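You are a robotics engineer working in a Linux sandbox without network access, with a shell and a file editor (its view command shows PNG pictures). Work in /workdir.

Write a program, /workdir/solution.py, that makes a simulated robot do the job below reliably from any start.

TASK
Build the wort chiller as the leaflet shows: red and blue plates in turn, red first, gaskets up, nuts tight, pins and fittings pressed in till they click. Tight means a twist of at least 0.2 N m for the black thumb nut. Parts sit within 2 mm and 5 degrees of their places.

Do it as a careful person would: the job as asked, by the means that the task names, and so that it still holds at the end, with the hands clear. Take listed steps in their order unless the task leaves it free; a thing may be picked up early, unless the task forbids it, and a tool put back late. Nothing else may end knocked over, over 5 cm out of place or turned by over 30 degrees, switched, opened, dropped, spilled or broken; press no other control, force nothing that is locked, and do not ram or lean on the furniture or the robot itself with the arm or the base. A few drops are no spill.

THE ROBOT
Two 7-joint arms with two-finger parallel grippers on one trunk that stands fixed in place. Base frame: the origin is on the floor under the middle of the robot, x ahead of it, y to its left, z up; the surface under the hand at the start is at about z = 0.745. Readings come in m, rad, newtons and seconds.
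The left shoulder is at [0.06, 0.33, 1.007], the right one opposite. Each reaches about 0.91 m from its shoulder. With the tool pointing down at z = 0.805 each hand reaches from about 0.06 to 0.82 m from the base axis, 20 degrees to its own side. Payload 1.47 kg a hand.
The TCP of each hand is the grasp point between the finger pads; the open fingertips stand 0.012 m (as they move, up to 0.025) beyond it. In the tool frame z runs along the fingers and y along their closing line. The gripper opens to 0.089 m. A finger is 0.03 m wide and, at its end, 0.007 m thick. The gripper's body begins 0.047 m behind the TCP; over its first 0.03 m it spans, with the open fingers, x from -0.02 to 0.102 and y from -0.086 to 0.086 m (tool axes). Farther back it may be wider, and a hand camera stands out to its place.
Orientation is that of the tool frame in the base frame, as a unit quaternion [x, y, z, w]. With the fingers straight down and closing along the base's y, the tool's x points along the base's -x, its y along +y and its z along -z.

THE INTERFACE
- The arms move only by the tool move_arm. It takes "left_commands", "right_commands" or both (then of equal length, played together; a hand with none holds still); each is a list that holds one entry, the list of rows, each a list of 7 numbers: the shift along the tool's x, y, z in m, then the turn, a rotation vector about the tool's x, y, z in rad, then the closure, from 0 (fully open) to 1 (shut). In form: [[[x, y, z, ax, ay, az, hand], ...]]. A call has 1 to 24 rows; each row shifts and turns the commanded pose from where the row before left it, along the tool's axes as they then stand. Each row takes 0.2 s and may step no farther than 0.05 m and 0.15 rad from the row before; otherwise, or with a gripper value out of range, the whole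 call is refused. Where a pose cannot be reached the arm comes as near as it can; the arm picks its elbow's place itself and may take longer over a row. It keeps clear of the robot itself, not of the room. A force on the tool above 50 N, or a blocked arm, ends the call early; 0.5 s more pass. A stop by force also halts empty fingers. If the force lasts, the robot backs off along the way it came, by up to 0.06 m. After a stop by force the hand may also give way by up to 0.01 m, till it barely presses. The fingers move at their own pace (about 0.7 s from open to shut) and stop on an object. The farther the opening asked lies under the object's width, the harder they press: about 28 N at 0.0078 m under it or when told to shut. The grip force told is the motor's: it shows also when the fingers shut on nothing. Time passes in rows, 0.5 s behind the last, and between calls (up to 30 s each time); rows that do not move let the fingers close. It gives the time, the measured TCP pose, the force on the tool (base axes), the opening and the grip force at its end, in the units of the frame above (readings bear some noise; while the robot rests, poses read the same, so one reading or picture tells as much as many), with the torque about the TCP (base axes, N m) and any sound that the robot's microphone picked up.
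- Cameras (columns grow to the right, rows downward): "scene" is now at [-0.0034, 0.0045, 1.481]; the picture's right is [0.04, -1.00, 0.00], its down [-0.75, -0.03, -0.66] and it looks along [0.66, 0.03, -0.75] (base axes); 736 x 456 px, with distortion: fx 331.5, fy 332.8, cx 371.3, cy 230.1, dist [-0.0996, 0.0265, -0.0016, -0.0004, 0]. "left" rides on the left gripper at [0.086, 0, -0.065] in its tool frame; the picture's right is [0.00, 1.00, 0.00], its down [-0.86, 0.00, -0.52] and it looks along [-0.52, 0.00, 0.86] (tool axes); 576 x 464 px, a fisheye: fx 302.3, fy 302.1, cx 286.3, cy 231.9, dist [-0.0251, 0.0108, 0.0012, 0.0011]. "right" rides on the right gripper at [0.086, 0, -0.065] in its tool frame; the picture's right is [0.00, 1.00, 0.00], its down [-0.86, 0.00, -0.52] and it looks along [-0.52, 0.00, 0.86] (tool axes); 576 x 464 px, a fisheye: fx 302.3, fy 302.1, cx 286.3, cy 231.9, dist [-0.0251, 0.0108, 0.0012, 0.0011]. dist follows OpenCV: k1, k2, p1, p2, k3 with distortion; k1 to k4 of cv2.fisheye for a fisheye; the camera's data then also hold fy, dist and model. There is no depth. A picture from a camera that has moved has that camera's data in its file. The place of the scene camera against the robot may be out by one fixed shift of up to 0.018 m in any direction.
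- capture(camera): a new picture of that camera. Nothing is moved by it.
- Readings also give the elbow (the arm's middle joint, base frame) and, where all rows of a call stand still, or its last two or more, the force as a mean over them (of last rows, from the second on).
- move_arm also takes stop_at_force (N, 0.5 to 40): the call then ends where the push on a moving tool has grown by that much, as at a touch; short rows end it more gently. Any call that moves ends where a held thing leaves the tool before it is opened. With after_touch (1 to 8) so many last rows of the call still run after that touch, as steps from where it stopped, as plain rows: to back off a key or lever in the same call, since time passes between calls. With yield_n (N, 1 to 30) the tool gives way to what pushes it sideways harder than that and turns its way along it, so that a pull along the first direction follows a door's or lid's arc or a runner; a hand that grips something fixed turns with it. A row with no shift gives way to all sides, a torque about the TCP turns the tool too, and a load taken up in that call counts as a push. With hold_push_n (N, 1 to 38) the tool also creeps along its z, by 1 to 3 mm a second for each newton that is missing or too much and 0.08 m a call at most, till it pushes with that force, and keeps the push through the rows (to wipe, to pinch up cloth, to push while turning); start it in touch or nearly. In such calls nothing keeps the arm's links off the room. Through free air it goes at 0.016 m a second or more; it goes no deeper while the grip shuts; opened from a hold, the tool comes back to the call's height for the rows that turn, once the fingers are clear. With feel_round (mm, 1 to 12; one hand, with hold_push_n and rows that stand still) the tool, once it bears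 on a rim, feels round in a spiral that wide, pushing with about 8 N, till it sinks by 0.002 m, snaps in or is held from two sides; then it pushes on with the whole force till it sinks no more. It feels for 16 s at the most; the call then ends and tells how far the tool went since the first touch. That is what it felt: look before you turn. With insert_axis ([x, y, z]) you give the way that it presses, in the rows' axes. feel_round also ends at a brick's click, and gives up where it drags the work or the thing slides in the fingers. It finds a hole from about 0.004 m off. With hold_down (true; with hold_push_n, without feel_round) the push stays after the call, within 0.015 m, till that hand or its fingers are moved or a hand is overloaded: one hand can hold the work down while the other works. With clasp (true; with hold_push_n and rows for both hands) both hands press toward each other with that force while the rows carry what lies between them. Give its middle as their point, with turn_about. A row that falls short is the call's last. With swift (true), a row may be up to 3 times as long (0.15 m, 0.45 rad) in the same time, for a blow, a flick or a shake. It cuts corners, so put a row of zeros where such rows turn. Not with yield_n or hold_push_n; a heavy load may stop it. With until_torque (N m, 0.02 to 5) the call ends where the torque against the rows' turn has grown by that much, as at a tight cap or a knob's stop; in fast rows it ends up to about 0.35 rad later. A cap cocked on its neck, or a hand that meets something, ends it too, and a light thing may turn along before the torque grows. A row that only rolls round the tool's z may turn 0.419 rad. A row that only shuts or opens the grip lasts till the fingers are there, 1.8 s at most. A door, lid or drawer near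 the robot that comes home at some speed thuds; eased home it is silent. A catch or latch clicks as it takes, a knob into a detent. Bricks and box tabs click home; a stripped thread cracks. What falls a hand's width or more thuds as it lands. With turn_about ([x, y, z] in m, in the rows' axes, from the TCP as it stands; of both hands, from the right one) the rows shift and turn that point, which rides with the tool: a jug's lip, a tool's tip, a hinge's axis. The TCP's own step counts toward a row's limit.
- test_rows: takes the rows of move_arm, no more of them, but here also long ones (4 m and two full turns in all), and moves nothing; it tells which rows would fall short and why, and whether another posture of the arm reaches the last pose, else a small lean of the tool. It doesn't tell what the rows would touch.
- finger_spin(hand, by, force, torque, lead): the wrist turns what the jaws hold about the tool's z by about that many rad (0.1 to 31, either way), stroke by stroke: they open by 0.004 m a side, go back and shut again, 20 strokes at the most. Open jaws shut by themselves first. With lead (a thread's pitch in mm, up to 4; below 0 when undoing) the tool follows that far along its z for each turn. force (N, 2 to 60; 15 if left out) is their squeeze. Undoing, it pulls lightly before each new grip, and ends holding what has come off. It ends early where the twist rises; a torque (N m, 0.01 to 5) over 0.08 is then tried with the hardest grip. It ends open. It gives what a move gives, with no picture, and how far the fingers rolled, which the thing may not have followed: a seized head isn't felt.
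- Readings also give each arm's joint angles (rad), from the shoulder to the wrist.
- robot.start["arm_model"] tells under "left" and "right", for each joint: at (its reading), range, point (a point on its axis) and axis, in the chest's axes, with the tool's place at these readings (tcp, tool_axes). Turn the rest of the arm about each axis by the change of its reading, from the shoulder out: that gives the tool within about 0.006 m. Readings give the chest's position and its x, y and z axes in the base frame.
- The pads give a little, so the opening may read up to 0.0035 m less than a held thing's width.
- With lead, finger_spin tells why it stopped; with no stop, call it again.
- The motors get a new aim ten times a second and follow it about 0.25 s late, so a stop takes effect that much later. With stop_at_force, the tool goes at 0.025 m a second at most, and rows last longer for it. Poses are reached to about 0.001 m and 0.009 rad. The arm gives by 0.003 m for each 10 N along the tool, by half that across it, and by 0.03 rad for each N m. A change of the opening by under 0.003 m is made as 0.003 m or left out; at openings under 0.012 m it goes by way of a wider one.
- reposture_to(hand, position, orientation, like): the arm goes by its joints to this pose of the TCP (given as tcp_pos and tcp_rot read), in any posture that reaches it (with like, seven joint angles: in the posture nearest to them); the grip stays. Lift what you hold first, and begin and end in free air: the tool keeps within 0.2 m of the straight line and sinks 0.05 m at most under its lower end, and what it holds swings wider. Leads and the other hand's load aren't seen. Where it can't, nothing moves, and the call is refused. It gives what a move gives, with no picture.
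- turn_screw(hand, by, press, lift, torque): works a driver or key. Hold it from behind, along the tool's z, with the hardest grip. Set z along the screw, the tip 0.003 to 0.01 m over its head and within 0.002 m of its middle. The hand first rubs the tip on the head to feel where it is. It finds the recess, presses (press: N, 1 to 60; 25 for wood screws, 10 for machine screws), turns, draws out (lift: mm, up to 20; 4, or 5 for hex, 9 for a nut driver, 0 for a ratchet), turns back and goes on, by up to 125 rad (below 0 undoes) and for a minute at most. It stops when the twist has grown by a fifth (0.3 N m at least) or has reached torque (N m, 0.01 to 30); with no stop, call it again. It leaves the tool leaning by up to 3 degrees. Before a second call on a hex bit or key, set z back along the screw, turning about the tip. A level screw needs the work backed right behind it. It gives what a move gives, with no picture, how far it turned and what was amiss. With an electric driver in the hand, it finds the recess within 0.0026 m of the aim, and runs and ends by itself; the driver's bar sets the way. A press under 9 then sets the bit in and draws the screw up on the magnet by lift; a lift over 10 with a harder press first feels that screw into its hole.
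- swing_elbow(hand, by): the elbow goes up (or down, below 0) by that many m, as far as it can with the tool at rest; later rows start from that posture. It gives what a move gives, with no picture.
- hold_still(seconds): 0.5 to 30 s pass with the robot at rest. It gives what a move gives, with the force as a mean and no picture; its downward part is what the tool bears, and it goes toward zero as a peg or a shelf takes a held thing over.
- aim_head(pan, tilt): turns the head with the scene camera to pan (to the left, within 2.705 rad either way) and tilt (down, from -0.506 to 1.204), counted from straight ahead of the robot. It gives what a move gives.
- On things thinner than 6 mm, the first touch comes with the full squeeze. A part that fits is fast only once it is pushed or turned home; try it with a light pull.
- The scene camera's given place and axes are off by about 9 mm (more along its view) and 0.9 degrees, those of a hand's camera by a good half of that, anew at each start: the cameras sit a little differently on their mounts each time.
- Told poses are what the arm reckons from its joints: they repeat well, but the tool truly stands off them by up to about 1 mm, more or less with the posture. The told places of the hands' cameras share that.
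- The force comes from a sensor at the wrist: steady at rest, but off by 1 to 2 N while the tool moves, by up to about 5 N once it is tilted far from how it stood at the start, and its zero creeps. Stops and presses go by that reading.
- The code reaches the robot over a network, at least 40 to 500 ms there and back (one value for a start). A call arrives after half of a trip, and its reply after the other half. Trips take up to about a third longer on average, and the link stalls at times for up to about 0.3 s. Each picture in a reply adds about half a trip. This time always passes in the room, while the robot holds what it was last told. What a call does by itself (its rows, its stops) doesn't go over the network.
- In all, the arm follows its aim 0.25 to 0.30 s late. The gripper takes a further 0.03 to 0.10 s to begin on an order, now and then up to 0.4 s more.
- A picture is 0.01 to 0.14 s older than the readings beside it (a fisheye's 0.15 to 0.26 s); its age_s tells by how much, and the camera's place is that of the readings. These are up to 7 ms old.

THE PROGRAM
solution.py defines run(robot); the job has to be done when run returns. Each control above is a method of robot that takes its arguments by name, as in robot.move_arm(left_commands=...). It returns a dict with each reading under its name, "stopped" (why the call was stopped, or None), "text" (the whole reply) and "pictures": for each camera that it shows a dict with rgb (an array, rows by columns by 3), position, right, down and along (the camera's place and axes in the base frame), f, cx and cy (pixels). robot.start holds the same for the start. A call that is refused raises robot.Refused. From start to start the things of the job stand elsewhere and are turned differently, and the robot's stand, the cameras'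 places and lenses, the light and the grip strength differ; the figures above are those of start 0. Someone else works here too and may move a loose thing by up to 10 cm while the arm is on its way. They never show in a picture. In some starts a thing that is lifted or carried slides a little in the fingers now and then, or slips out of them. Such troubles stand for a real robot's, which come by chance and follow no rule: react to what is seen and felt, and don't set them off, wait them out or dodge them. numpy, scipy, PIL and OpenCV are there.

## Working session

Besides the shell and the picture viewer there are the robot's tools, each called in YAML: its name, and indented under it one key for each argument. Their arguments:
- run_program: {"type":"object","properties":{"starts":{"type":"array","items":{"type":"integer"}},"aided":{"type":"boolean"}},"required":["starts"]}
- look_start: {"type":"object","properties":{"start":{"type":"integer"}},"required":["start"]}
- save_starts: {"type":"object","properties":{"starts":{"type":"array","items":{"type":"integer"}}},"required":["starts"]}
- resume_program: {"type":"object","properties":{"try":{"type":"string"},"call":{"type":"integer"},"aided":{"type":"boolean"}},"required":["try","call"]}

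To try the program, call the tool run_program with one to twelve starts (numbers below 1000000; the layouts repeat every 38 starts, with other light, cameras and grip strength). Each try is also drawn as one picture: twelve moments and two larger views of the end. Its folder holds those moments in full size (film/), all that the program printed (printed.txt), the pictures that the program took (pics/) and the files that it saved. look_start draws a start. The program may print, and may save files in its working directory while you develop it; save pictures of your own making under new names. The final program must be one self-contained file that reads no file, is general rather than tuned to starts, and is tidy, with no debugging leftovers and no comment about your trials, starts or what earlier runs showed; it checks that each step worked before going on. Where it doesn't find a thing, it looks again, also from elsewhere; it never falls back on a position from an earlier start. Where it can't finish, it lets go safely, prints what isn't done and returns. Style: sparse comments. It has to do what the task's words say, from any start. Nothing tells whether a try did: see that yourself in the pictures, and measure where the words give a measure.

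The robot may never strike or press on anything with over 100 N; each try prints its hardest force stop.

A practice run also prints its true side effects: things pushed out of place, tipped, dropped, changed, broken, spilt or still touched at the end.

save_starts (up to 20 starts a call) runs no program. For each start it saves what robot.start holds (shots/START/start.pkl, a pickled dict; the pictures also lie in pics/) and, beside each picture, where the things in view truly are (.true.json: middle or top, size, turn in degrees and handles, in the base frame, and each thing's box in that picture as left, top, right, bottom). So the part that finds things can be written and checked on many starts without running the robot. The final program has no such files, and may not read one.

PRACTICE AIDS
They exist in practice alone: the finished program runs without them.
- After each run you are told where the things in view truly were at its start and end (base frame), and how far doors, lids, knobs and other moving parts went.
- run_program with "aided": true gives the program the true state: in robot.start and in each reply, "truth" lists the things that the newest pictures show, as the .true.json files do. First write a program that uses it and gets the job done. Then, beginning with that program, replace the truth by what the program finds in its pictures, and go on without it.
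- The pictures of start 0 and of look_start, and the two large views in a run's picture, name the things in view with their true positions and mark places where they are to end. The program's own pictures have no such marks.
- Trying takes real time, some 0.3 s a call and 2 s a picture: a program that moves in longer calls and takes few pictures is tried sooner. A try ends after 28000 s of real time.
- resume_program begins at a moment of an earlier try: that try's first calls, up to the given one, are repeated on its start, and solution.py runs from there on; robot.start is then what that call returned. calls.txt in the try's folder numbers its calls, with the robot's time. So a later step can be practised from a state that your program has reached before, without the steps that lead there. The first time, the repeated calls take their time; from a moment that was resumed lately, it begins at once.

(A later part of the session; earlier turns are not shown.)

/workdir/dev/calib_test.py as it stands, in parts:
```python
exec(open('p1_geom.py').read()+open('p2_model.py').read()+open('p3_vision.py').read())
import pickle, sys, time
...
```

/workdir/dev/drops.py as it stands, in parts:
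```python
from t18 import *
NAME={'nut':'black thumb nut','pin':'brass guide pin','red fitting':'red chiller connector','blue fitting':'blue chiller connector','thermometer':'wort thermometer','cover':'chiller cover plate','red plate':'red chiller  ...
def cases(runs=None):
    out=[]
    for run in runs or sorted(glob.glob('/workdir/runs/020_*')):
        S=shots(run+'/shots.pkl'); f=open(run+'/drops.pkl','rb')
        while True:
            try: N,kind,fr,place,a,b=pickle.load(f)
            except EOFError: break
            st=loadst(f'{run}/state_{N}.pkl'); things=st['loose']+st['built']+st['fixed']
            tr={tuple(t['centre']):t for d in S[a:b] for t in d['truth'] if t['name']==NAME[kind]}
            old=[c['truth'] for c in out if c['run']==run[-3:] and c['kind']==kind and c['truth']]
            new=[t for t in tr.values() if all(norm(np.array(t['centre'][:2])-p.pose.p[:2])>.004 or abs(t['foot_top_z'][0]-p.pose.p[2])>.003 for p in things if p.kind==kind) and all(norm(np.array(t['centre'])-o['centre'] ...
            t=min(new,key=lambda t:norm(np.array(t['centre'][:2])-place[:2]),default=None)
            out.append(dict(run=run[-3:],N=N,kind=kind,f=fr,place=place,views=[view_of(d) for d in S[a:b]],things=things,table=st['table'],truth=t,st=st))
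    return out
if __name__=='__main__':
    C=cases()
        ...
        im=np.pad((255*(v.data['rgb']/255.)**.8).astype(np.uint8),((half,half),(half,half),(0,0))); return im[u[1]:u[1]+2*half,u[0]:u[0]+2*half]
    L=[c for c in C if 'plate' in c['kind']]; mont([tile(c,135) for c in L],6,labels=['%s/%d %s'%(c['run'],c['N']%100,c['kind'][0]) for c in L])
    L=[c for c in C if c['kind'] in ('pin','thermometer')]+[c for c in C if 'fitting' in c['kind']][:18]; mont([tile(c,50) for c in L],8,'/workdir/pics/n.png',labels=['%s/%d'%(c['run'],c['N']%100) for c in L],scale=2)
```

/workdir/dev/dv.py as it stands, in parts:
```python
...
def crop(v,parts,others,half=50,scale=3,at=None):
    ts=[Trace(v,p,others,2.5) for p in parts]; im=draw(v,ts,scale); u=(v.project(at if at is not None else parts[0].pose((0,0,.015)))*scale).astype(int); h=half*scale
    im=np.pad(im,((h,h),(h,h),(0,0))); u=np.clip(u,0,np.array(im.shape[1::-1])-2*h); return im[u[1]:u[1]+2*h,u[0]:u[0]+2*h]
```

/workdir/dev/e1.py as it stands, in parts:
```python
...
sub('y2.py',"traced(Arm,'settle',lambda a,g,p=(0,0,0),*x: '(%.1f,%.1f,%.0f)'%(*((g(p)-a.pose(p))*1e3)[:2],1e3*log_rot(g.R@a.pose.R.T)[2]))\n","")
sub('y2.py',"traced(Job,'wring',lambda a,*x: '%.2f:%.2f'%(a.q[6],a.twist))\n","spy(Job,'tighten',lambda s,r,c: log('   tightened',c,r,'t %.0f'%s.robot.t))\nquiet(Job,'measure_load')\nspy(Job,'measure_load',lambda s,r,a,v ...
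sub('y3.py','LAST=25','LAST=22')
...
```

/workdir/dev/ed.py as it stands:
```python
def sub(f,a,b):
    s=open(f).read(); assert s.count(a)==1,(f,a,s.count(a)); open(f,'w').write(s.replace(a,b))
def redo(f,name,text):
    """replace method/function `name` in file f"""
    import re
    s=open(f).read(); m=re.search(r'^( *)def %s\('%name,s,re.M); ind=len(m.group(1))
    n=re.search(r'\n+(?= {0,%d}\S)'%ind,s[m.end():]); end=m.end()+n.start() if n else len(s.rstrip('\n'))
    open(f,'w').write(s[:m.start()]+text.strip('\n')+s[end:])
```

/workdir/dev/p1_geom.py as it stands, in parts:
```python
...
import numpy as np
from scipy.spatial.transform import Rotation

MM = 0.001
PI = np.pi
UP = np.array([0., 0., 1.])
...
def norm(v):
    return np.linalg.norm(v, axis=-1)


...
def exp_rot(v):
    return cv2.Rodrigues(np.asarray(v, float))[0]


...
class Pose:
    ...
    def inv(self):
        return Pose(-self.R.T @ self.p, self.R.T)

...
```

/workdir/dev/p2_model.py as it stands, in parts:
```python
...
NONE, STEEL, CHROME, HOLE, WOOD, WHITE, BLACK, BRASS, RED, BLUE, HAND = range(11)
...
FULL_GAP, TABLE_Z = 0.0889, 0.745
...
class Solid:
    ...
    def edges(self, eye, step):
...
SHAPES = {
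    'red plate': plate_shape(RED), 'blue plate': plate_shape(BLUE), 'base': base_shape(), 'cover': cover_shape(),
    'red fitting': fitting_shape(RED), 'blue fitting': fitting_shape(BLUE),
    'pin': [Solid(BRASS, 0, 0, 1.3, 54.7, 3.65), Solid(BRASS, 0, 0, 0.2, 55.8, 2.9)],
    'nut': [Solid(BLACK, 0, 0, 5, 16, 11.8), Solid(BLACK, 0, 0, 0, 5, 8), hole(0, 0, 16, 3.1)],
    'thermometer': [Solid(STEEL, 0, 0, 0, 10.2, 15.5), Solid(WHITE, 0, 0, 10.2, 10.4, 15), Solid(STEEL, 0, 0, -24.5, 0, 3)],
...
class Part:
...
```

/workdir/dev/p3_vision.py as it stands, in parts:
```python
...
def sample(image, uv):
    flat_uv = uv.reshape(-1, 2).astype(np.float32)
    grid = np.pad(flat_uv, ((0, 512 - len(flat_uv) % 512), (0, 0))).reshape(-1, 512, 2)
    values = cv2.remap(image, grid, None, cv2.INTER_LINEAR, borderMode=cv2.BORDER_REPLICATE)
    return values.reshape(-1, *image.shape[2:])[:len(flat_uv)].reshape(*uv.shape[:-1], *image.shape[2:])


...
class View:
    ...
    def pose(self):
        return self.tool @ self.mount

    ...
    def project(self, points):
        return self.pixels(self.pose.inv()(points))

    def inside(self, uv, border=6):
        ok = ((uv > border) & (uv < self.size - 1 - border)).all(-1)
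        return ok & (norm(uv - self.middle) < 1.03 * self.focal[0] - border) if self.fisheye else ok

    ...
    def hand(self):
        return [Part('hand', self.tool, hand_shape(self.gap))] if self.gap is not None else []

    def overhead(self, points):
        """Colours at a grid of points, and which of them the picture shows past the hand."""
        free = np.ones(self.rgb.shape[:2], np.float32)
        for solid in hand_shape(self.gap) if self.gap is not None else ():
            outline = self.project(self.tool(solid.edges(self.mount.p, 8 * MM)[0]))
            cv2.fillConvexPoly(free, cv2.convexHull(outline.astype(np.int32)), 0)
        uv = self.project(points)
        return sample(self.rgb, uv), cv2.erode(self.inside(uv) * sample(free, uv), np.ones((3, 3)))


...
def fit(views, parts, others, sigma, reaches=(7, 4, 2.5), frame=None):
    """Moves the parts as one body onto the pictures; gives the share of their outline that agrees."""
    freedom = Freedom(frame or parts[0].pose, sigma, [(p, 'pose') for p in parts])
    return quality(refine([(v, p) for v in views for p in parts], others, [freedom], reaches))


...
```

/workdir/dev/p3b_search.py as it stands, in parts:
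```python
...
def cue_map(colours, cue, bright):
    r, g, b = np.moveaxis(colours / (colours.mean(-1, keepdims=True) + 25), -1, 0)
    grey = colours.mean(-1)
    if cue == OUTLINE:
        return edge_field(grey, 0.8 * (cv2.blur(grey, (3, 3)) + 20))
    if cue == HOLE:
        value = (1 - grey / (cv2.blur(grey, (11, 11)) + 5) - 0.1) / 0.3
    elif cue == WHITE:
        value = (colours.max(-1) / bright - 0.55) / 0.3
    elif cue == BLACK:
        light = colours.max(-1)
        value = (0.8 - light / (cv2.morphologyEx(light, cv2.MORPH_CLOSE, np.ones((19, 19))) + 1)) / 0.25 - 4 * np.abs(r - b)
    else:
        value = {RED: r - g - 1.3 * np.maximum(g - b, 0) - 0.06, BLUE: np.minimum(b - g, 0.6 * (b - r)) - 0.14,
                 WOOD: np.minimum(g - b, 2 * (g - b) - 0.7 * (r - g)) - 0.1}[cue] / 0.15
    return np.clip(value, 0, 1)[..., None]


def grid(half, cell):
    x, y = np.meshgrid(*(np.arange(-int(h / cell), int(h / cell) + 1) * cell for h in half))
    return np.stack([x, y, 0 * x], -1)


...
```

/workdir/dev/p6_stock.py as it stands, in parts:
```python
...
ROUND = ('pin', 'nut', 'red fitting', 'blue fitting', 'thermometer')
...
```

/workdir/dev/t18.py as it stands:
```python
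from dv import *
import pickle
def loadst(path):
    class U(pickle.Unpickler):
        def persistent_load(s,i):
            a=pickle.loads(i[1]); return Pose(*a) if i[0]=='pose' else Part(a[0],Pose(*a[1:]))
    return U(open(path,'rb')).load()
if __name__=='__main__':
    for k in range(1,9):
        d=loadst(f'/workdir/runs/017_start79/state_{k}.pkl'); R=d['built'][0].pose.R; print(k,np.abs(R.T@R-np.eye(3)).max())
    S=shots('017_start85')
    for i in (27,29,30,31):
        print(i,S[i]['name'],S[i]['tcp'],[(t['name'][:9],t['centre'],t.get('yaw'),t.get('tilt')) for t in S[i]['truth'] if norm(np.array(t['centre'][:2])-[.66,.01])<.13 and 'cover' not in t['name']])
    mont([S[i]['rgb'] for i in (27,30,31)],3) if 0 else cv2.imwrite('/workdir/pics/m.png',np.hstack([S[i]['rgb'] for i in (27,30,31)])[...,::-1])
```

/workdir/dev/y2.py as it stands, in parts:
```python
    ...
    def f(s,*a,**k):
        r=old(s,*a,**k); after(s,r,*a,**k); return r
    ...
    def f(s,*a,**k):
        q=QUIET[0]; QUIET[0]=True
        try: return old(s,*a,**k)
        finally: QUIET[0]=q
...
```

```bash
cd /workdir/dev; cat > e2.py <<'EOF'
from ed import *
redo('p3_vision.py','overhead','''    def overhead(self, points, masked=()):
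        """Colours at a grid of points, and which of them the picture shows past the hand and the masked parts."""
        free = np.ones(self.rgb.shape[:2], np.float32)
        for part in self.hand() + list(masked):
            for solid in part.shape:
                outline = self.project(part.pose(solid.edges(part.pose.inv()(self.pose.p), 8 * MM)[0]))
                cv2.fillConvexPoly(free, cv2.convexHull(outline.astype(np.int32)), 0)
        uv = self.project(points)
        shown = self.inside(uv) * sample(cv2.erode(free, np.ones((5, 5))), uv)
        return sample(self.rgb, uv), cv2.erode(shown, np.ones((3, 3)))
''')
sub('p3b_search.py','''    elif cue == WHITE:
''','''    elif cue == STEEL:
        value = (cv2.morphologyEx(grey, cv2.MORPH_GRADIENT, np.ones((3, 3))) / (grey + 20) - 0.1) / 0.15 - 4 * np.abs(r - b)
    elif cue == WHITE:
''')
sub('p3b_search.py','''                 WOOD: np.minimum(g - b, 2 * (g - b) - 0.7 * (r - g)) - 0.1}[cue] / 0.15''','''                 WOOD: np.minimum(g - b, 2 * (g - b) - 0.7 * (r - g)) - 0.1, BRASS: g - b - np.abs(r - g) - 0.1}[cue] / 0.15''')
EOF
python e2.py; cat > p3c_hunt.py <<'EOF'
# ---------------------------------------------------------------- searching for a part that may lie any way

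# small parts: height of the middle of the body (mm), tilts at which they come to rest (degrees)
BODIES = {'nut': (10, (0, 48, 90, 180)), 'fitting': (10, (0, 90)), 'thermometer': (5, (0, 30, 63, 90, 180))}
CELL = 2.5 * MM


def family(kind):
    return kind.split()[-1]


def telltales(kind):
    """The cues that give a part away, each with points of the part that bear it."""
    shape = SHAPES[kind]
    if family(kind) in BODIES:
        return {shape[0].material: np.array([[0, 0, BODIES[family(kind)][0] * MM]])}
    marks = {}
    for solid in [s for s in shape if s.material in (RED, BLUE, BRASS)]:
        along = np.diag(solid.half)[solid.half.argmax()] * (0.6 if solid.round else 1)
        marks.setdefault(solid.material, []).extend(np.linspace(-along, along, int(norm(along) / 0.008) + 3) + solid.centre)
    return {cue: np.array(points) for cue, points in marks.items()}


def evidence(views, cue, points, known):
    """How strongly the pictures show a cue at a block of points, where the known things don't account for it."""
    masked = [Part(p.kind, p.pose, shape) for p in known if (shape := [s for s in p.shape if cue in (s.material, STEEL)])]
    total, count = 0, 0
    for view in views:
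        colours, shown = view.overhead(points.reshape(-1, *points.shape[2:]), masked)
        total, count = total + shown * cue_map(colours, cue, view.bright)[..., 0], count + shown
    return (total / np.maximum(count, 2)).reshape(points.shape[:3])


def tilted(rng, count, spread):
    turns = Rotation.from_rotvec(rng.normal(size=(count, 3)) * np.reshape(spread, (-1, 1)) * [1, 1, 0])
    return (turns * Rotation.from_rotvec(np.outer(rng.uniform(-PI, PI, count), UP))).as_matrix()


def hunt(views, kind, around, known, count=4):
    """The poses near a place that fit a part's cues best, by random climbing; each as (score, pose)."""
    marks, rng = telltales(kind), np.random.default_rng(0)
    half = min(0.11 + Part(kind, Pose()).radius, 0.19)
    points = grid((half, half), CELL) + [*around[:2], TABLE_Z] + np.arange(56)[:, None, None, None] * CELL * UP
    sharp = {cue: evidence(views, cue, points, known) for cue in marks}
    blur = 4 if kind == 'thermometer' else 2 if family(kind) in BODIES else 1.5
    soft = {cue: gaussian_filter(v, blur) for cue, v in sharp.items()}

    def score(p, R, volumes):
        values = []
        for cue, local in marks.items():
            index = (local @ R.swapaxes(-1, -2) + p[..., None, :] - points[0, 0, 0]) / CELL
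            values.append(map_coordinates(volumes[cue], np.moveaxis(index, -1, 0)[::-1], order=1).mean(-1))
        return np.mean(values, axis=0)

    cue, local = next(iter(marks.items()))
    odds, n = soft[cue].ravel().astype(float) ** 3 + 1e-12, 40000
    R = tilted(rng, n, rng.choice([0, 1, 2] if kind == 'pin' else [0, 0.15, 0.4], n))
    p = points.reshape(-1, 3)[rng.choice(len(odds), n, p=odds / odds.sum())] - (R @ rng.choice(local, n)[..., None])[..., 0]
    best = np.argsort(-score(p, R, soft))[:400 if len(local) > 1 else n // 2:1 if len(local) > 1 else 50]
    p, R = p[best], R[best]
    for step in range(12):
        size = 0.8 ** step * np.linspace(0, 1, 16)[:, None, None]
        ps = p + 6 * MM * size * rng.normal(size=(16, len(p), 3))
        Rs = Rotation.from_rotvec((0.15 * size * rng.normal(size=ps.shape)).reshape(-1, 3)).as_matrix().reshape(16, -1, 3, 3) @ R
        scores = score(ps, Rs, soft if step < 6 or len(local) == 1 else sharp)
        best = scores.argmax(0), np.arange(len(p))
        p, R, scores = ps[best], Rs[best], scores[best]
    middles, found = p + R @ local.mean(0), []
    for _ in range(count):
        k = scores.argmax()
        if scores[k] > 0.12:
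            found.append((scores[k], Pose(p[k], R[k])))
        scores[norm(middles - middles[k]) < 0.015] = 0
    return found


def lies(kind, pose):
    """The ways in which a small part may lie about the place that was found for it."""
    if family(kind) not in BODIES:
        return [pose]
    height, tilts = BODIES[family(kind)]
    middle = pose(UP * height * MM)
    turns = [exp_rot(UP * yaw) @ exp_rot([0, tilt, 0]) for tilt in np.radians(tilts)
             for yaw in np.arange(0, 2 * PI, PI / 6 if np.sin(tilt) > 0.1 else 7)]
    return [Pose(middle - R[:, 2] * height * MM, R) for R in turns]


def pin_down(views, kind, pose, known):
    """The best fit of a part from the poses that it may have about a rough one, as (quality, part)."""
    fits = []
    for first in lies(kind, pose):
        part = Part(kind, first)
        middle = first @ Pose(part.shape[0].centre)
        fits.append((fit(views, [part], known, (4, 4, 4, 5, 5, 0 if kind in ROUND else 3), (8, 4), middle), part))
    fits = [(fit(views, [part], known, (2, 2, 2, 5, 5, 0 if kind in ROUND else 2), (4, 2.5), part.pose @ Pose(part.shape[0].centre)), part)
            for _, part in sorted(fits, key=lambda f: -f[0])[:4]]
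    return max(fits, key=lambda f: f[0])
EOF
sed -i 's/^from scipy.spatial.transform import Rotation/from scipy.ndimage import gaussian_filter, map_coordinates\nfrom scipy.spatial.transform import Rotation/' p1_geom.py
cat > t26.py <<'EOF'
from drops import *
from multiprocessing import Pool
def work(run):
    out=[]; extra=[]
    for c in cases([run]):
        t0=time.time(); known=c['things']+extra; kind=c['kind']; views=c['views']
        top=[p for p in c['st']['built'] if 'plate' in p.kind][:-1]
        H=hunt(views,kind,c['place'],[p for p in known if p not in top]); t1=time.time()
        F=[(*pin_down(views,kind,pose,known),s) for s,pose in H]
        q,part,s=max(F,key=lambda f:f[0],default=(0,None,0)); im=np.zeros((200,600,3),np.uint8); line='%s/%d %s'%(c['run'],c['N']%100,kind)
        if part:
            if q>.5: extra.append(part)
            ctr=part.pose((0,0,{'pin':.028,'nut':.008,'cover':.017}.get(kind,.002))); T=c['truth']
            line+=' | '+' '.join('%.2f:%.2f'%(f[2],f[0]) for f in F)+' | tilt %.0f z %.0f'%(np.degrees(part.pose.tilt),(ctr[2]-.745)*1e3)+(' true tilt %s err %s'%(T['tilt'],((ctr-T['centre'])*1e3).round(0)) if T else '')+' %.1fs %.1fs'%(t1-t0,time.time()-t1)
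            h=120 if 'plate' in kind or kind=='cover' else 50
            im=np.hstack([cv2.resize(crop(v,[part],known,h,2,part.pose(part.shape[0].centre)),(200,200),interpolation=cv2.INTER_AREA) for v in (views*3)[:3]])
        out.append((kind,line,im,'%s/%d %.2f'%(c['run'],c['N']%100,q),part and (part.pose.p,part.pose.R),q))
    return out
if __name__=='__main__':
    cv2.setNumThreads(1)
    R=sum(Pool(4).map(work,sorted(glob.glob('/workdir/runs/020_*'))),[]); pickle.dump(R,open('/tmp/hunt.pkl','wb'))
    for k in sys.argv[1:]:
        for r in R:
            if k in r[0]: print(r[1].replace(' '+r[0],''))
EOF
nproc; OMP_NUM_THREADS=1 OPENBLAS_NUM_THREADS=1 python t26.py pin nut plate cover
```

```text
2
197/1 | 0.79:1.00 | tilt 1 z 27 true tilt 0 err [-1. -1. -1.] 1.8s 0.1s
197/2 | 0.77:0.89 | tilt 1 z 27 true tilt 0 err [-1. -0. -1.] 1.6s 0.1s
204/1 | 0.75:0.52 | tilt 1 z 61 true tilt 0 err [1. 1. 9.] 2.1s 0.1s
204/2 | 0.92:0.95 | tilt 0 z 29 true tilt 0 err [2. 1. 1.] 1.7s 0.1s
239/1 | 0.69:0.55 | tilt 1 z 63 true tilt 0 err [ 0. -0. 11.] 1.6s 0.1s
239/2 | 0.95:0.61 | tilt 1 z 62 true tilt 2 err [ 1.  0. 12.] 1.5s 0.1s
190/2 | 0.94:1.00 0.89:1.00 0.66:0.15 0.60:0.27 | tilt 1 z 8 true tilt 0 err [-0.  0. -0.] 1.1s 6.0s
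190/3 | 0.98:1.00 0.96:1.00 0.93:0.32 0.89:0.93 | tilt 2 z 7 true tilt 0 err [-0. -0. -1.] 1.1s 5.6s
190/4 | 0.96:1.00 0.91:1.00 0.87:0.34 0.84:0.17 | tilt 48 z 11 true tilt 47 err [ 1.  0. -0.] 1.1s 5.9s
197/4 | 0.94:0.98 0.90:0.98 0.75:0.38 0.74:0.36 | tilt 175 z 12 true tilt 0 err [-1. -0.  4.] 1.2s 5.5s
197/5 | 0.94:0.88 0.91:0.88 0.68:0.35 0.68:0.70 | tilt 88 z 11 true tilt 90 err [-1.  0. -1.] 1.1s 6.1s
204/4 | 0.97:1.00 0.88:1.00 0.75:0.31 0.73:0.30 | tilt 176 z 8 true tilt 180 err [ 1. -0.  0.] 1.1s 5.7s
204/5 | 0.97:0.99 0.97:1.00 0.95:0.99 0.94:1.00 | tilt 179 z 9 true tilt 0 err [-67.  -8.   1.] 1.1s 5.0s
204/6 | 0.59:0.24 0.58:0.36 0.54:0.19 0.54:0.29 | tilt 89 z 36 1.2s 5.5s
211/2 | 0.97:0.98 0.95:0.98 0.92:0.63 0.88:0.60 | tilt 177 z 13 true tilt 0 err [-42. -83.   5.] 1.2s 5.8s
218/2 | 0.96:0.99 0.90:0.80 0.75:0.41 0.74:0.24 | tilt 4 z 8 true tilt 0 err [-4. 80. -0.] 1.2s 5.9s
218/3 | 0.98:0.88 0.97:0.88 0.95:0.83 0.94:0.89 | tilt 49 z 11 true tilt 47 err [-0.  1. -0.] 1.0s 4.8s
225/2 | 0.95:0.84 0.92:0.84 0.62:0.24 0.61:0.50 | tilt 177 z 8 1.1s 5.7s
225/3 | 0.80:0.28 0.66:0.42 0.55:0.20 0.52:0.23 | tilt 47 z 23 1.0s 5.5s
225/4 | 0.98:0.99 0.96:1.00 0.93:0.99 0.90:1.00 | tilt 178 z 13 1.0s 3.5s
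232/2 | 0.64:0.40 0.61:0.40 0.59:0.49 0.59:0.41 | tilt 90 z 11 true tilt 0 err [ 93. -19.   3.] 1.1s 6.5s
232/3 | 0.94:0.64 0.91:0.82 0.84:0.70 0.82:0.70 | tilt 51 z 11 true tilt 50 err [ 0. -1.  0.] 1.0s 4.0s
232/4 | 0.99:0.92 0.98:0.44 0.97:1.00 0.95:0.39 | tilt 2 z 8 true tilt 0 err [-108.  -18.   -0.] 0.9s 4.4s
239/4 | 0.96:1.00 0.89:0.28 0.87:0.25 0.86:1.00 | tilt 0 z 8 true tilt 0 err [1. 1. 0.] 1.1s 4.8s
239/5 | 0.95:0.37 0.93:0.55 0.86:0.27 0.85:0.40 | tilt 53 z 11 true tilt 0 err [5. 6. 3.] 1.0s 4.8s
239/6 | 0.93:1.00 0.90:0.34 0.78:0.23 0.76:0.24 | tilt 179 z 13 true tilt 0 err [1. 0. 5.] 0.8s 3.9s
190/8 | 0.94:0.97 0.67:0.29 0.66:0.65 0.66:0.68 | tilt 29 z 14 true tilt 29 err [ 0.  0. -1.] 3.1s 1.9s
190/9 | 0.94:0.98 0.68:0.63 0.68:0.62 0.66:0.98 | tilt 13 z 19 true tilt 13 err [-0. -1. -0.] 2.9s 1.5s
190/10 | 0.85:0.98 0.64:0.67 0.62:0.67 0.52:0.31 | tilt 0 z 17 true tilt 0 err [-1. -0. -0.] 2.8s 1.3s
197/10 | 0.87:0.98 0.67:0.36 0.66:0.67 0.65:0.64 | tilt 0 z 26 true tilt 0 err [-1. -0. -0.] 2.6s 1.2s
197/11 | 0.86:0.98 0.67:0.98 0.63:0.98 0.63:0.52 | tilt 6 z 24 true tilt 6 err [-1.  0.  0.] 3.2s 1.5s
197/12 | 0.80:0.95 0.60:0.70 0.58:0.66 0.58:0.27 | tilt 0 z 17 true tilt 0 err [-1. -0. -0.] 3.1s 1.4s
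204/10 | 0.84:0.98 0.64:0.70 0.64:0.64 0.60:0.22 | tilt 0 z 28 2.9s 1.3s
204/11 | 0.86:0.98 0.64:0.98 0.62:0.64 0.62:0.64 | tilt 2 z 26 2.9s 1.4s
204/12 | 0.88:0.99 0.67:0.66 0.66:0.67 0.61:0.63 | tilt 4 z 23 2.9s 1.2s
211/8 | 0.88:0.98 0.69:0.98 0.65:0.64 0.64:0.66 | tilt 0 z 40 true tilt 0 err [-0. -1.  0.] 2.7s 1.9s
211/9 | 0.72:0.98 0.61:0.67 0.61:0.98 0.61:0.34 | tilt 10 z 35 true tilt 10 err [ 0. -0. -0.] 3.2s 2.0s
218/8 | 0.83:0.94 0.64:0.63 0.58:0.94 0.52:0.62 | tilt 28 z 30 true tilt 28 err [-1.  0. -0.] 2.7s 1.7s
218/9 | 0.94:0.96 0.67:0.65 0.66:0.66 0.58:0.96 | tilt 22 z 11 true tilt 22 err [-0.  0. -1.] 3.0s 1.3s
225/8 | 0.88:0.99 0.69:0.30 0.66:0.99 0.65:0.68 | tilt 0 z 40 2.1s 1.6s
225/9 | 0.82:0.96 0.70:0.22 0.68:0.22 0.62:0.70 | tilt 16 z 64 2.3s 1.5s
225/10 | 0.85:0.98 0.65:0.67 0.64:0.66 0.50:0.98 | tilt 0 z 17 1.8s 0.9s
232/8 | 0.83:0.81 0.56:0.35 0.55:0.67 0.55:0.39 | tilt 47 z 38 true tilt 47 err [ 1. -1. -1.] 2.2s 1.3s
232/9 | 0.94:0.98 0.68:0.65 0.68:0.63 0.58:0.98 | tilt 0 z 22 true tilt 0 err [ 1. -1. -0.] 1.9s 1.2s
239/10 | 0.87:0.99 0.65:0.65 0.63:0.99 0.62:0.67 | tilt 4 z 31 true tilt 3 err [1. 1. 0.] 2.2s 1.0s
239/11 | 0.93:0.98 0.67:0.64 0.66:0.42 0.64:0.98 | tilt 11 z 22 true tilt 11 err [1. 0. 0.] 2.2s 1.1s
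190/11 | 0.83:0.92 0.67:0.19 0.49:0.16 0.48:0.17 | tilt 29 z 62 true tilt 28 err [-1. -1. -1.] 3.5s 1.5s
197/13 | 0.75:0.45 0.56:0.44 0.45:0.16 0.45:0.19 | tilt 45 z 77 true tilt 47 err [2. 0. 2.] 4.0s 1.9s
204/13 | 0.91:0.30 0.69:0.17 0.56:0.15 0.54:0.12 | tilt 24 z 83 3.7s 1.6s
211/11 | 0.99:0.27 0.79:0.92 | tilt 15 z 29 true tilt 15 err [-1.  0. -0.] 3.8s 1.0s
218/11 | 0.79:0.60 0.62:0.17 0.53:0.13 0.49:0.13 | tilt 28 z 62 true tilt 27 err [ 2. -0. -0.] 3.7s 1.7s
225/11 | 0.88:0.34 0.76:0.33 0.76:0.17 0.67:0.07 | tilt 8 z 16 3.1s 0.8s
232/11 | 0.77:0.39 0.61:0.28 0.50:0.19 0.48:0.17 | tilt 30 z 84 true tilt 33 err [ 0. -1.  0.] 2.8s 1.5s
239/13 | 0.74:0.36 0.66:0.15 0.51:0.18 0.50:0.29 | tilt 31 z 66 true tilt 28 err [ 5. -3.  2.] 3.0s 1.1s
```

```bash
cd /workdir/dev; ls; wc -l p*.py y*.py; cat build.sh
```

```text
S4.pkl
ba.py
build.sh
cal14.pkl
calib_test.py
drops.py
dry.py
dv.py
e1.py
e2.py
ed.py
exp1.py
exp2.py
exp3.py
fake.py
fit38.pkl
lib0.py
lib1.py
mont.py
mount0.pkl
p1_geom.py
p2_model.py
p3_vision.py
p3b_search.py
p3c_hunt.py
p4_motion.py
p5_bench.py
p6_stock.py
p7_job.py
sh.py
t1.py
t10.py
t11.py
t12.py
t13.py
t14.py
t15.py
t16.py
t17.py
t18.py
t19.py
t2.py
t20.py
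t21.py
t22.py
t23.py
t24.py
t25.py
t26.py
t3.py
t4.py
t5.py
t6.py
t7.py
t8.py
t9.py
x0.py
x10.py
x4.py
x5.py
x6.py
x7.py
x8.py
x9.py
y0.py
y1.py
y2.py
y3.py
y4.py
y5.py
   74 p1_geom.py
  181 p2_model.py
  244 p3_vision.py
   99 p3b_search.py
   97 p3c_hunt.py
  169 p4_motion.py
  105 p5_bench.py
  138 p6_stock.py
  386 p7_job.py
   27 y0.py
    7 y1.py
   64 y2.py
    8 y3.py
   17 y4.py
   33 y5.py
 1649 total
#!/bin/bash
# build.sh [extra files]: solution.py = p*_*.py (+ extras)
cd /workdir/dev
python - "$@" <<'PY'
import glob,sys
fs=sorted(glob.glob('p[0-9]*.py'))+sys.argv[1:]
open('/workdir/solution.py','w').write('\n\n\n'.join(open(f).read().strip('\n') for f in fs)+'\n')
PY
python -m py_compile /workdir/solution.py && wc -l /workdir/solution.py
```

```bash
cd /workdir/dev; cat p1_geom.py p2_model.py
```

```text
"""Builds the wort chiller: guide pins, eight plates, cover, four nuts, four fittings, thermometer."""
from copy import copy
from functools import cache, partial
from itertools import product

import cv2
import numpy as np
from scipy.ndimage import gaussian_filter, map_coordinates
from scipy.spatial.transform import Rotation

MM = 0.001
PI = np.pi
UP = np.array([0., 0., 1.])


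def wrap(a, period=2 * PI):
    return (a + period / 2) % period - period / 2


def norm(v):
    return np.linalg.norm(v, axis=-1)


def unit(v):
    return v / (norm(v)[..., None] + 1e-12)


def exp_rot(v):
    return cv2.Rodrigues(np.asarray(v, float))[0]


def log_rot(R):
    return Rotation.from_matrix(R).as_rotvec()


class Pose:
    def __init__(self, p=(0, 0, 0), R=None):
        self.p = np.array(p, float)
        self.R = np.eye(3) if R is None else np.array(R, float)

    def __matmul__(self, other):
        R = self.R @ other.R
        return Pose(self(other.p), 1.5 * R - 0.5 * R @ R.T @ R)  # keeps the axes square

    def __call__(self, points):
        return np.asarray(points, float) @ self.R.T + self.p

    def inv(self):
        return Pose(-self.R.T @ self.p, self.R.T)

    def shifted(self, d):
        return Pose(self.p + d, self.R)

    def raised(self, dz):
        return self.shifted(UP * dz)

    @property
    def yaw(self):
        return np.arctan2(self.R[1, 0] - self.R[0, 1], self.R[0, 0] + self.R[1, 1])

    @property
    def tilt(self):
        return np.arccos(np.clip(self.R[2, 2], -1, 1))


def flat(x, y, z, yaw=0.):
    return Pose((x, y, z), exp_rot(UP * yaw))


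def pointing(azimuth, lean=0.):
    """Tool axes: fingers down, the camera toward azimuth, the fingertips leaning the same way."""
    return exp_rot(UP * azimuth) @ exp_rot([0, -lean, 0]) @ np.diag([1., -1., -1.])


# ---------------------------------------------------------------- the parts, as boxes and cylinders

NONE, STEEL, CHROME, HOLE, WOOD, WHITE, BLACK, BRASS, RED, BLUE, HAND = range(11)

PIN_X, STUD_X, STUD_Y, PORT_X, PORT_Y = 65 * MM, 83 * MM, 34 * MM, 42 * MM, 13.5 * MM
BASE_H, STUD_TOP, PLATE_H, RACK_H, COVER_H, BOSS_TOP = 24 * MM, 89 * MM, 4.5 * MM, 15 * MM, 8 * MM, 34 * MM
PIN_L, NUT_H, FITTING_H, HOLDER_H, HOLDER_PITCH = 56 * MM, 16 * MM, 21 * MM, 24 * MM, 55 * MM
FULL_GAP, TABLE_Z = 0.0889, 0.745
CORNERS = [(1, 1), (-1, -1), (1, -1), (-1, 1)]


class Solid:
    """An upright box or cylinder, given in mm; traced solids lend their edges to the fits."""

    def __init__(self, material, x, y, z0, z1, half_x, half_y=None, traced=True):
        self.material, self.traced, self.round = material, traced, half_y is None
        self.centre = np.array([x, y, (z0 + z1) / 2]) * MM
        self.half = np.array([half_x, half_x if self.round else half_y, (z1 - z0) / 2]) * MM

    def hit(self, origin, rays):
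        o = origin - self.centre
        rays = np.where(np.abs(rays) < 1e-9, 1e-9, rays)
        a, b = (-self.half - o) / rays, (self.half - o) / rays
        near, far = np.minimum(a, b).max(1), np.maximum(a, b).min(1)
        if self.round:
            aa, bb = (rays[:, :2] ** 2).sum(1), rays[:, :2] @ o[:2]
            disc = bb ** 2 - aa * (o[:2] @ o[:2] - self.half[0] ** 2)
            root = np.sqrt(np.maximum(disc, 0))
            near = np.where(disc > 0, np.maximum(near, (-bb - root) / aa), np.inf)
            far = np.minimum(far, (-bb + root) / aa)
        return np.where((near < far) & (near > 0), near, np.inf)

    def edges(self, eye, step):
        points, tangents = [], []

        def line(middle, axis):
            n = int(2 * self.half[axis] / step)
            s = (np.arange(n) - (n - 1) / 2) * step
            points.append(middle + np.outer(s, np.eye(3)[axis]))
            tangents.append(np.tile(np.eye(3)[axis], (n, 1)))

        r, h = self.half[0], self.half[2]
        if self.round:
            a = np.linspace(0, 2 * PI, 4 * max(6, int(PI * r / step / 2)), endpoint=False)
            for z in (h, -h) if h > 0.3 * MM else (h,):
                points.append(np.c_[r * np.cos(a), r * np.sin(a), np.full(len(a), z)])
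                tangents.append(np.c_[-np.sin(a), np.cos(a), 0 * a])
            e = eye - self.centre
            if norm(e[:2]) > r:
                for a in np.arctan2(e[1], e[0]) + np.arccos(r / norm(e[:2])) * np.array([1, -1]):
                    line(r * np.array([np.cos(a), np.sin(a), 0]), 2)
        else:
            for axis in range(3):
                for signs in CORNERS:
                    line(self.half * np.insert(signs, axis, 0), axis)
        return np.vstack(points) + self.centre, np.vstack(tangents)

    def distance(self, points):
        d = np.abs(points - self.centre) - self.half
        if self.round:
            d = np.c_[norm((points - self.centre)[:, :2]) - self.half[0], d[:, 2]]
        return norm(np.maximum(d, 0)) + np.minimum(d.max(1), 0)


def hole(x, y, z, radius, traced=True):
    return Solid(HOLE, x, y, z - 0.05, z + 0.05, radius, traced=traced)


def plate_shape(colour):
    s = 1 if colour == BLUE else -1
    shape = [Solid(STEEL, 0, 0, 0, 3.4, 75, 26, traced=False)]
    for k in (1, -1):
        shape += [Solid(colour, 0, 23.85 * k, 3.4, 4, 74.7, 1.95), Solid(colour, 73.3 * k, 0, 3.4, 4, 1.5, 22.5),
                  Solid(colour, 54.8 * k, 0, 3.4, 4, 1.9, 22.5), Solid(colour, 42 * k, 13.5 * k * s, 3.4, 4, 7.4),
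                  hole(42 * k, 13.5 * k * s, 4, 5.5, traced=False)]
    return shape


def base_shape():
    return ([Solid(STEEL, 0, 0, 0, 24, 100, 50), hole(65, 0, 24, 4.25), hole(-65, 0, 24, 4.25)]
            + [Solid(WHITE, 83 * i, 34 * j, 24, 88, 3) for i, j in CORNERS])


def cover_shape():
    shape = [Solid(STEEL, 0, 0, 0, 8, 100, 50), Solid(STEEL, 0, 0, 8, 34, 11), hole(0, 0, 34, 4),
             hole(65, 0, 8, 5.1), hole(-65, 0, 8, 5.1)]
    for i, j in CORNERS:
        shape += [hole(83 * i, 34 * j, 8, 4.2), Solid(RED if i == j else BLUE, 42 * i, 13.5 * j, 8, 8.3, 11.2),
                  Solid(HAND, 42 * i, 13.5 * j, 8, 20, 5.6, traced=False)]
    return shape


def fitting_shape(colour):
    return [Solid(colour, 0, 0, 0, 20, 9), Solid(CHROME, 0, 0, 20, 33.5, 4.4), hole(0, 0, 33.5, 2.6)]


SHAPES = {
    'red plate': plate_shape(RED), 'blue plate': plate_shape(BLUE), 'base': base_shape(), 'cover': cover_shape(),
    'red fitting': fitting_shape(RED), 'blue fitting': fitting_shape(BLUE),
    'pin': [Solid(BRASS, 0, 0, 1.3, 54.7, 3.65), Solid(BRASS, 0, 0, 0.2, 55.8, 2.9)],
    'nut': [Solid(BLACK, 0, 0, 5, 16, 11.8), Solid(BLACK, 0, 0, 0, 5, 8), hole(0, 0, 16, 3.1)],
    'thermometer': [Solid(STEEL, 0, 0, 0, 10.2, 15.5), Solid(WHITE, 0, 0, 10.2, 10.4, 15), Solid(STEEL, 0, 0, -24.5, 0, 3)],
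    'holder': [Solid(WOOD, 0, 0, 0, 24, 75, 22), Solid(WHITE, 55, 0, 24, 24.1, 15, traced=False)],
    'rest': [Solid(WOOD, 0, 0, -15, -3, 56, 62)],
    'table': [Solid(WHITE, 0, 0, -25, 0, 300, 520)],
}


def fingertip(gap):
    """How far the fingertips stand beyond the TCP at this opening."""
    return np.sqrt(0.055 ** 2 - (gap / 2 - 0.009) ** 2) - 0.030


def hand_shape(gap):
    y, z = gap / 2 / MM, fingertip(gap) / MM
    shape = [Solid(HAND, 0, 0, -90, -46, 25, 90, traced=False)]
    for k in (1, -1):
        shape += [Solid(HAND, 0, k * (y + 4), z - 45, z + 1, 16.5, 5, traced=False),
                  Solid(HAND, 0, k * (y + 20), z - 70, z - 30, 20, 20, traced=False)]
    return shape


def finger_shape(gap):
    y, z = gap / 2 / MM, fingertip(gap) / MM
    shape = []
    for k in (1, -1):
        shape += [Solid(BLACK, 0, k * (y + 4.45), z - 36, z - 3, 16, 2.45),
                  Solid(BLACK, 0, k * (y + 4.45), z - 36, z - 1.7, 15, 2.45),
                  Solid(BLACK, 0, k * (y + 0.65), z - 36, z - 2.2, 13.6, 1),
                  Solid(HAND, 0, k * (y + 20), z - 70, z - 30, 22, 21, traced=False),
                  Solid(HAND, 0, k * (y + 10), z - 40, z - 9, 9, 3, traced=False)]
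    return shape


def hand_envelope(gap):
    y, z = gap / 2 / MM, fingertip(gap) / MM
    shape = [Solid(HAND, 83, 0, -110, -47, 19, 19), Solid(HAND, 0, 0, -130, -75, 40, 55)]
    for k in (1, -1):
        shape += [Solid(HAND, 0, k * (y + 3.5), z - 36, z, 16, 3.5), Solid(HAND, 0, k * (y + 10), z - 40, z - 9, 8, 3),
                  Solid(HAND, 0, k * (y + 16), z - 46, z - 32, 18, 10), Solid(HAND, 0, k * (y + 17), z - 58, z - 46, 20, 17),
                  Solid(HAND, 0, k * (y + 21), z - 90, z - 58, 20, 21)]
    return shape


def skin(shape, step):
    """Points on the faces of the solids' boxes."""
    points = []
    for solid in shape:
        g = np.stack(np.meshgrid(*(np.linspace(-1, 1, int(2 * h / step) + 2) for h in solid.half)), -1).reshape(-1, 3)
        points.append(g[np.abs(g).max(1) == 1] * solid.half + solid.centre)
    return np.vstack(points)


@cache
def hand_points(millimetres, step=6 * MM):
    return skin(hand_envelope(millimetres * MM), step)


class Part:
    def __init__(self, kind, pose, shape=None):
        self.kind, self.pose, self.shape = kind, pose, shape or SHAPES[kind]
        self.radius = max(norm(np.abs(s.centre) + s.half) for s in self.shape)

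    def distance(self, points):
        local = self.pose.inv()(points)
        return np.min([s.distance(local) for s in self.shape], axis=0)


def cast(eye, rays, parts):
    """Depth and material of what each ray meets first."""
    depth, material = np.full(len(rays), np.inf), np.zeros(len(rays), int)
    for part in parts:
        origin, local = part.pose.inv()(eye), rays @ part.pose.R
        close = np.flatnonzero(origin @ origin - (local @ origin) ** 2 < part.radius ** 2)
        for solid in part.shape if len(close) else ():
            t = solid.hit(origin, local[close])
            first = t < depth[close]
            depth[close[first]], material[close[first]] = t[first], solid.material
    return depth, material
```

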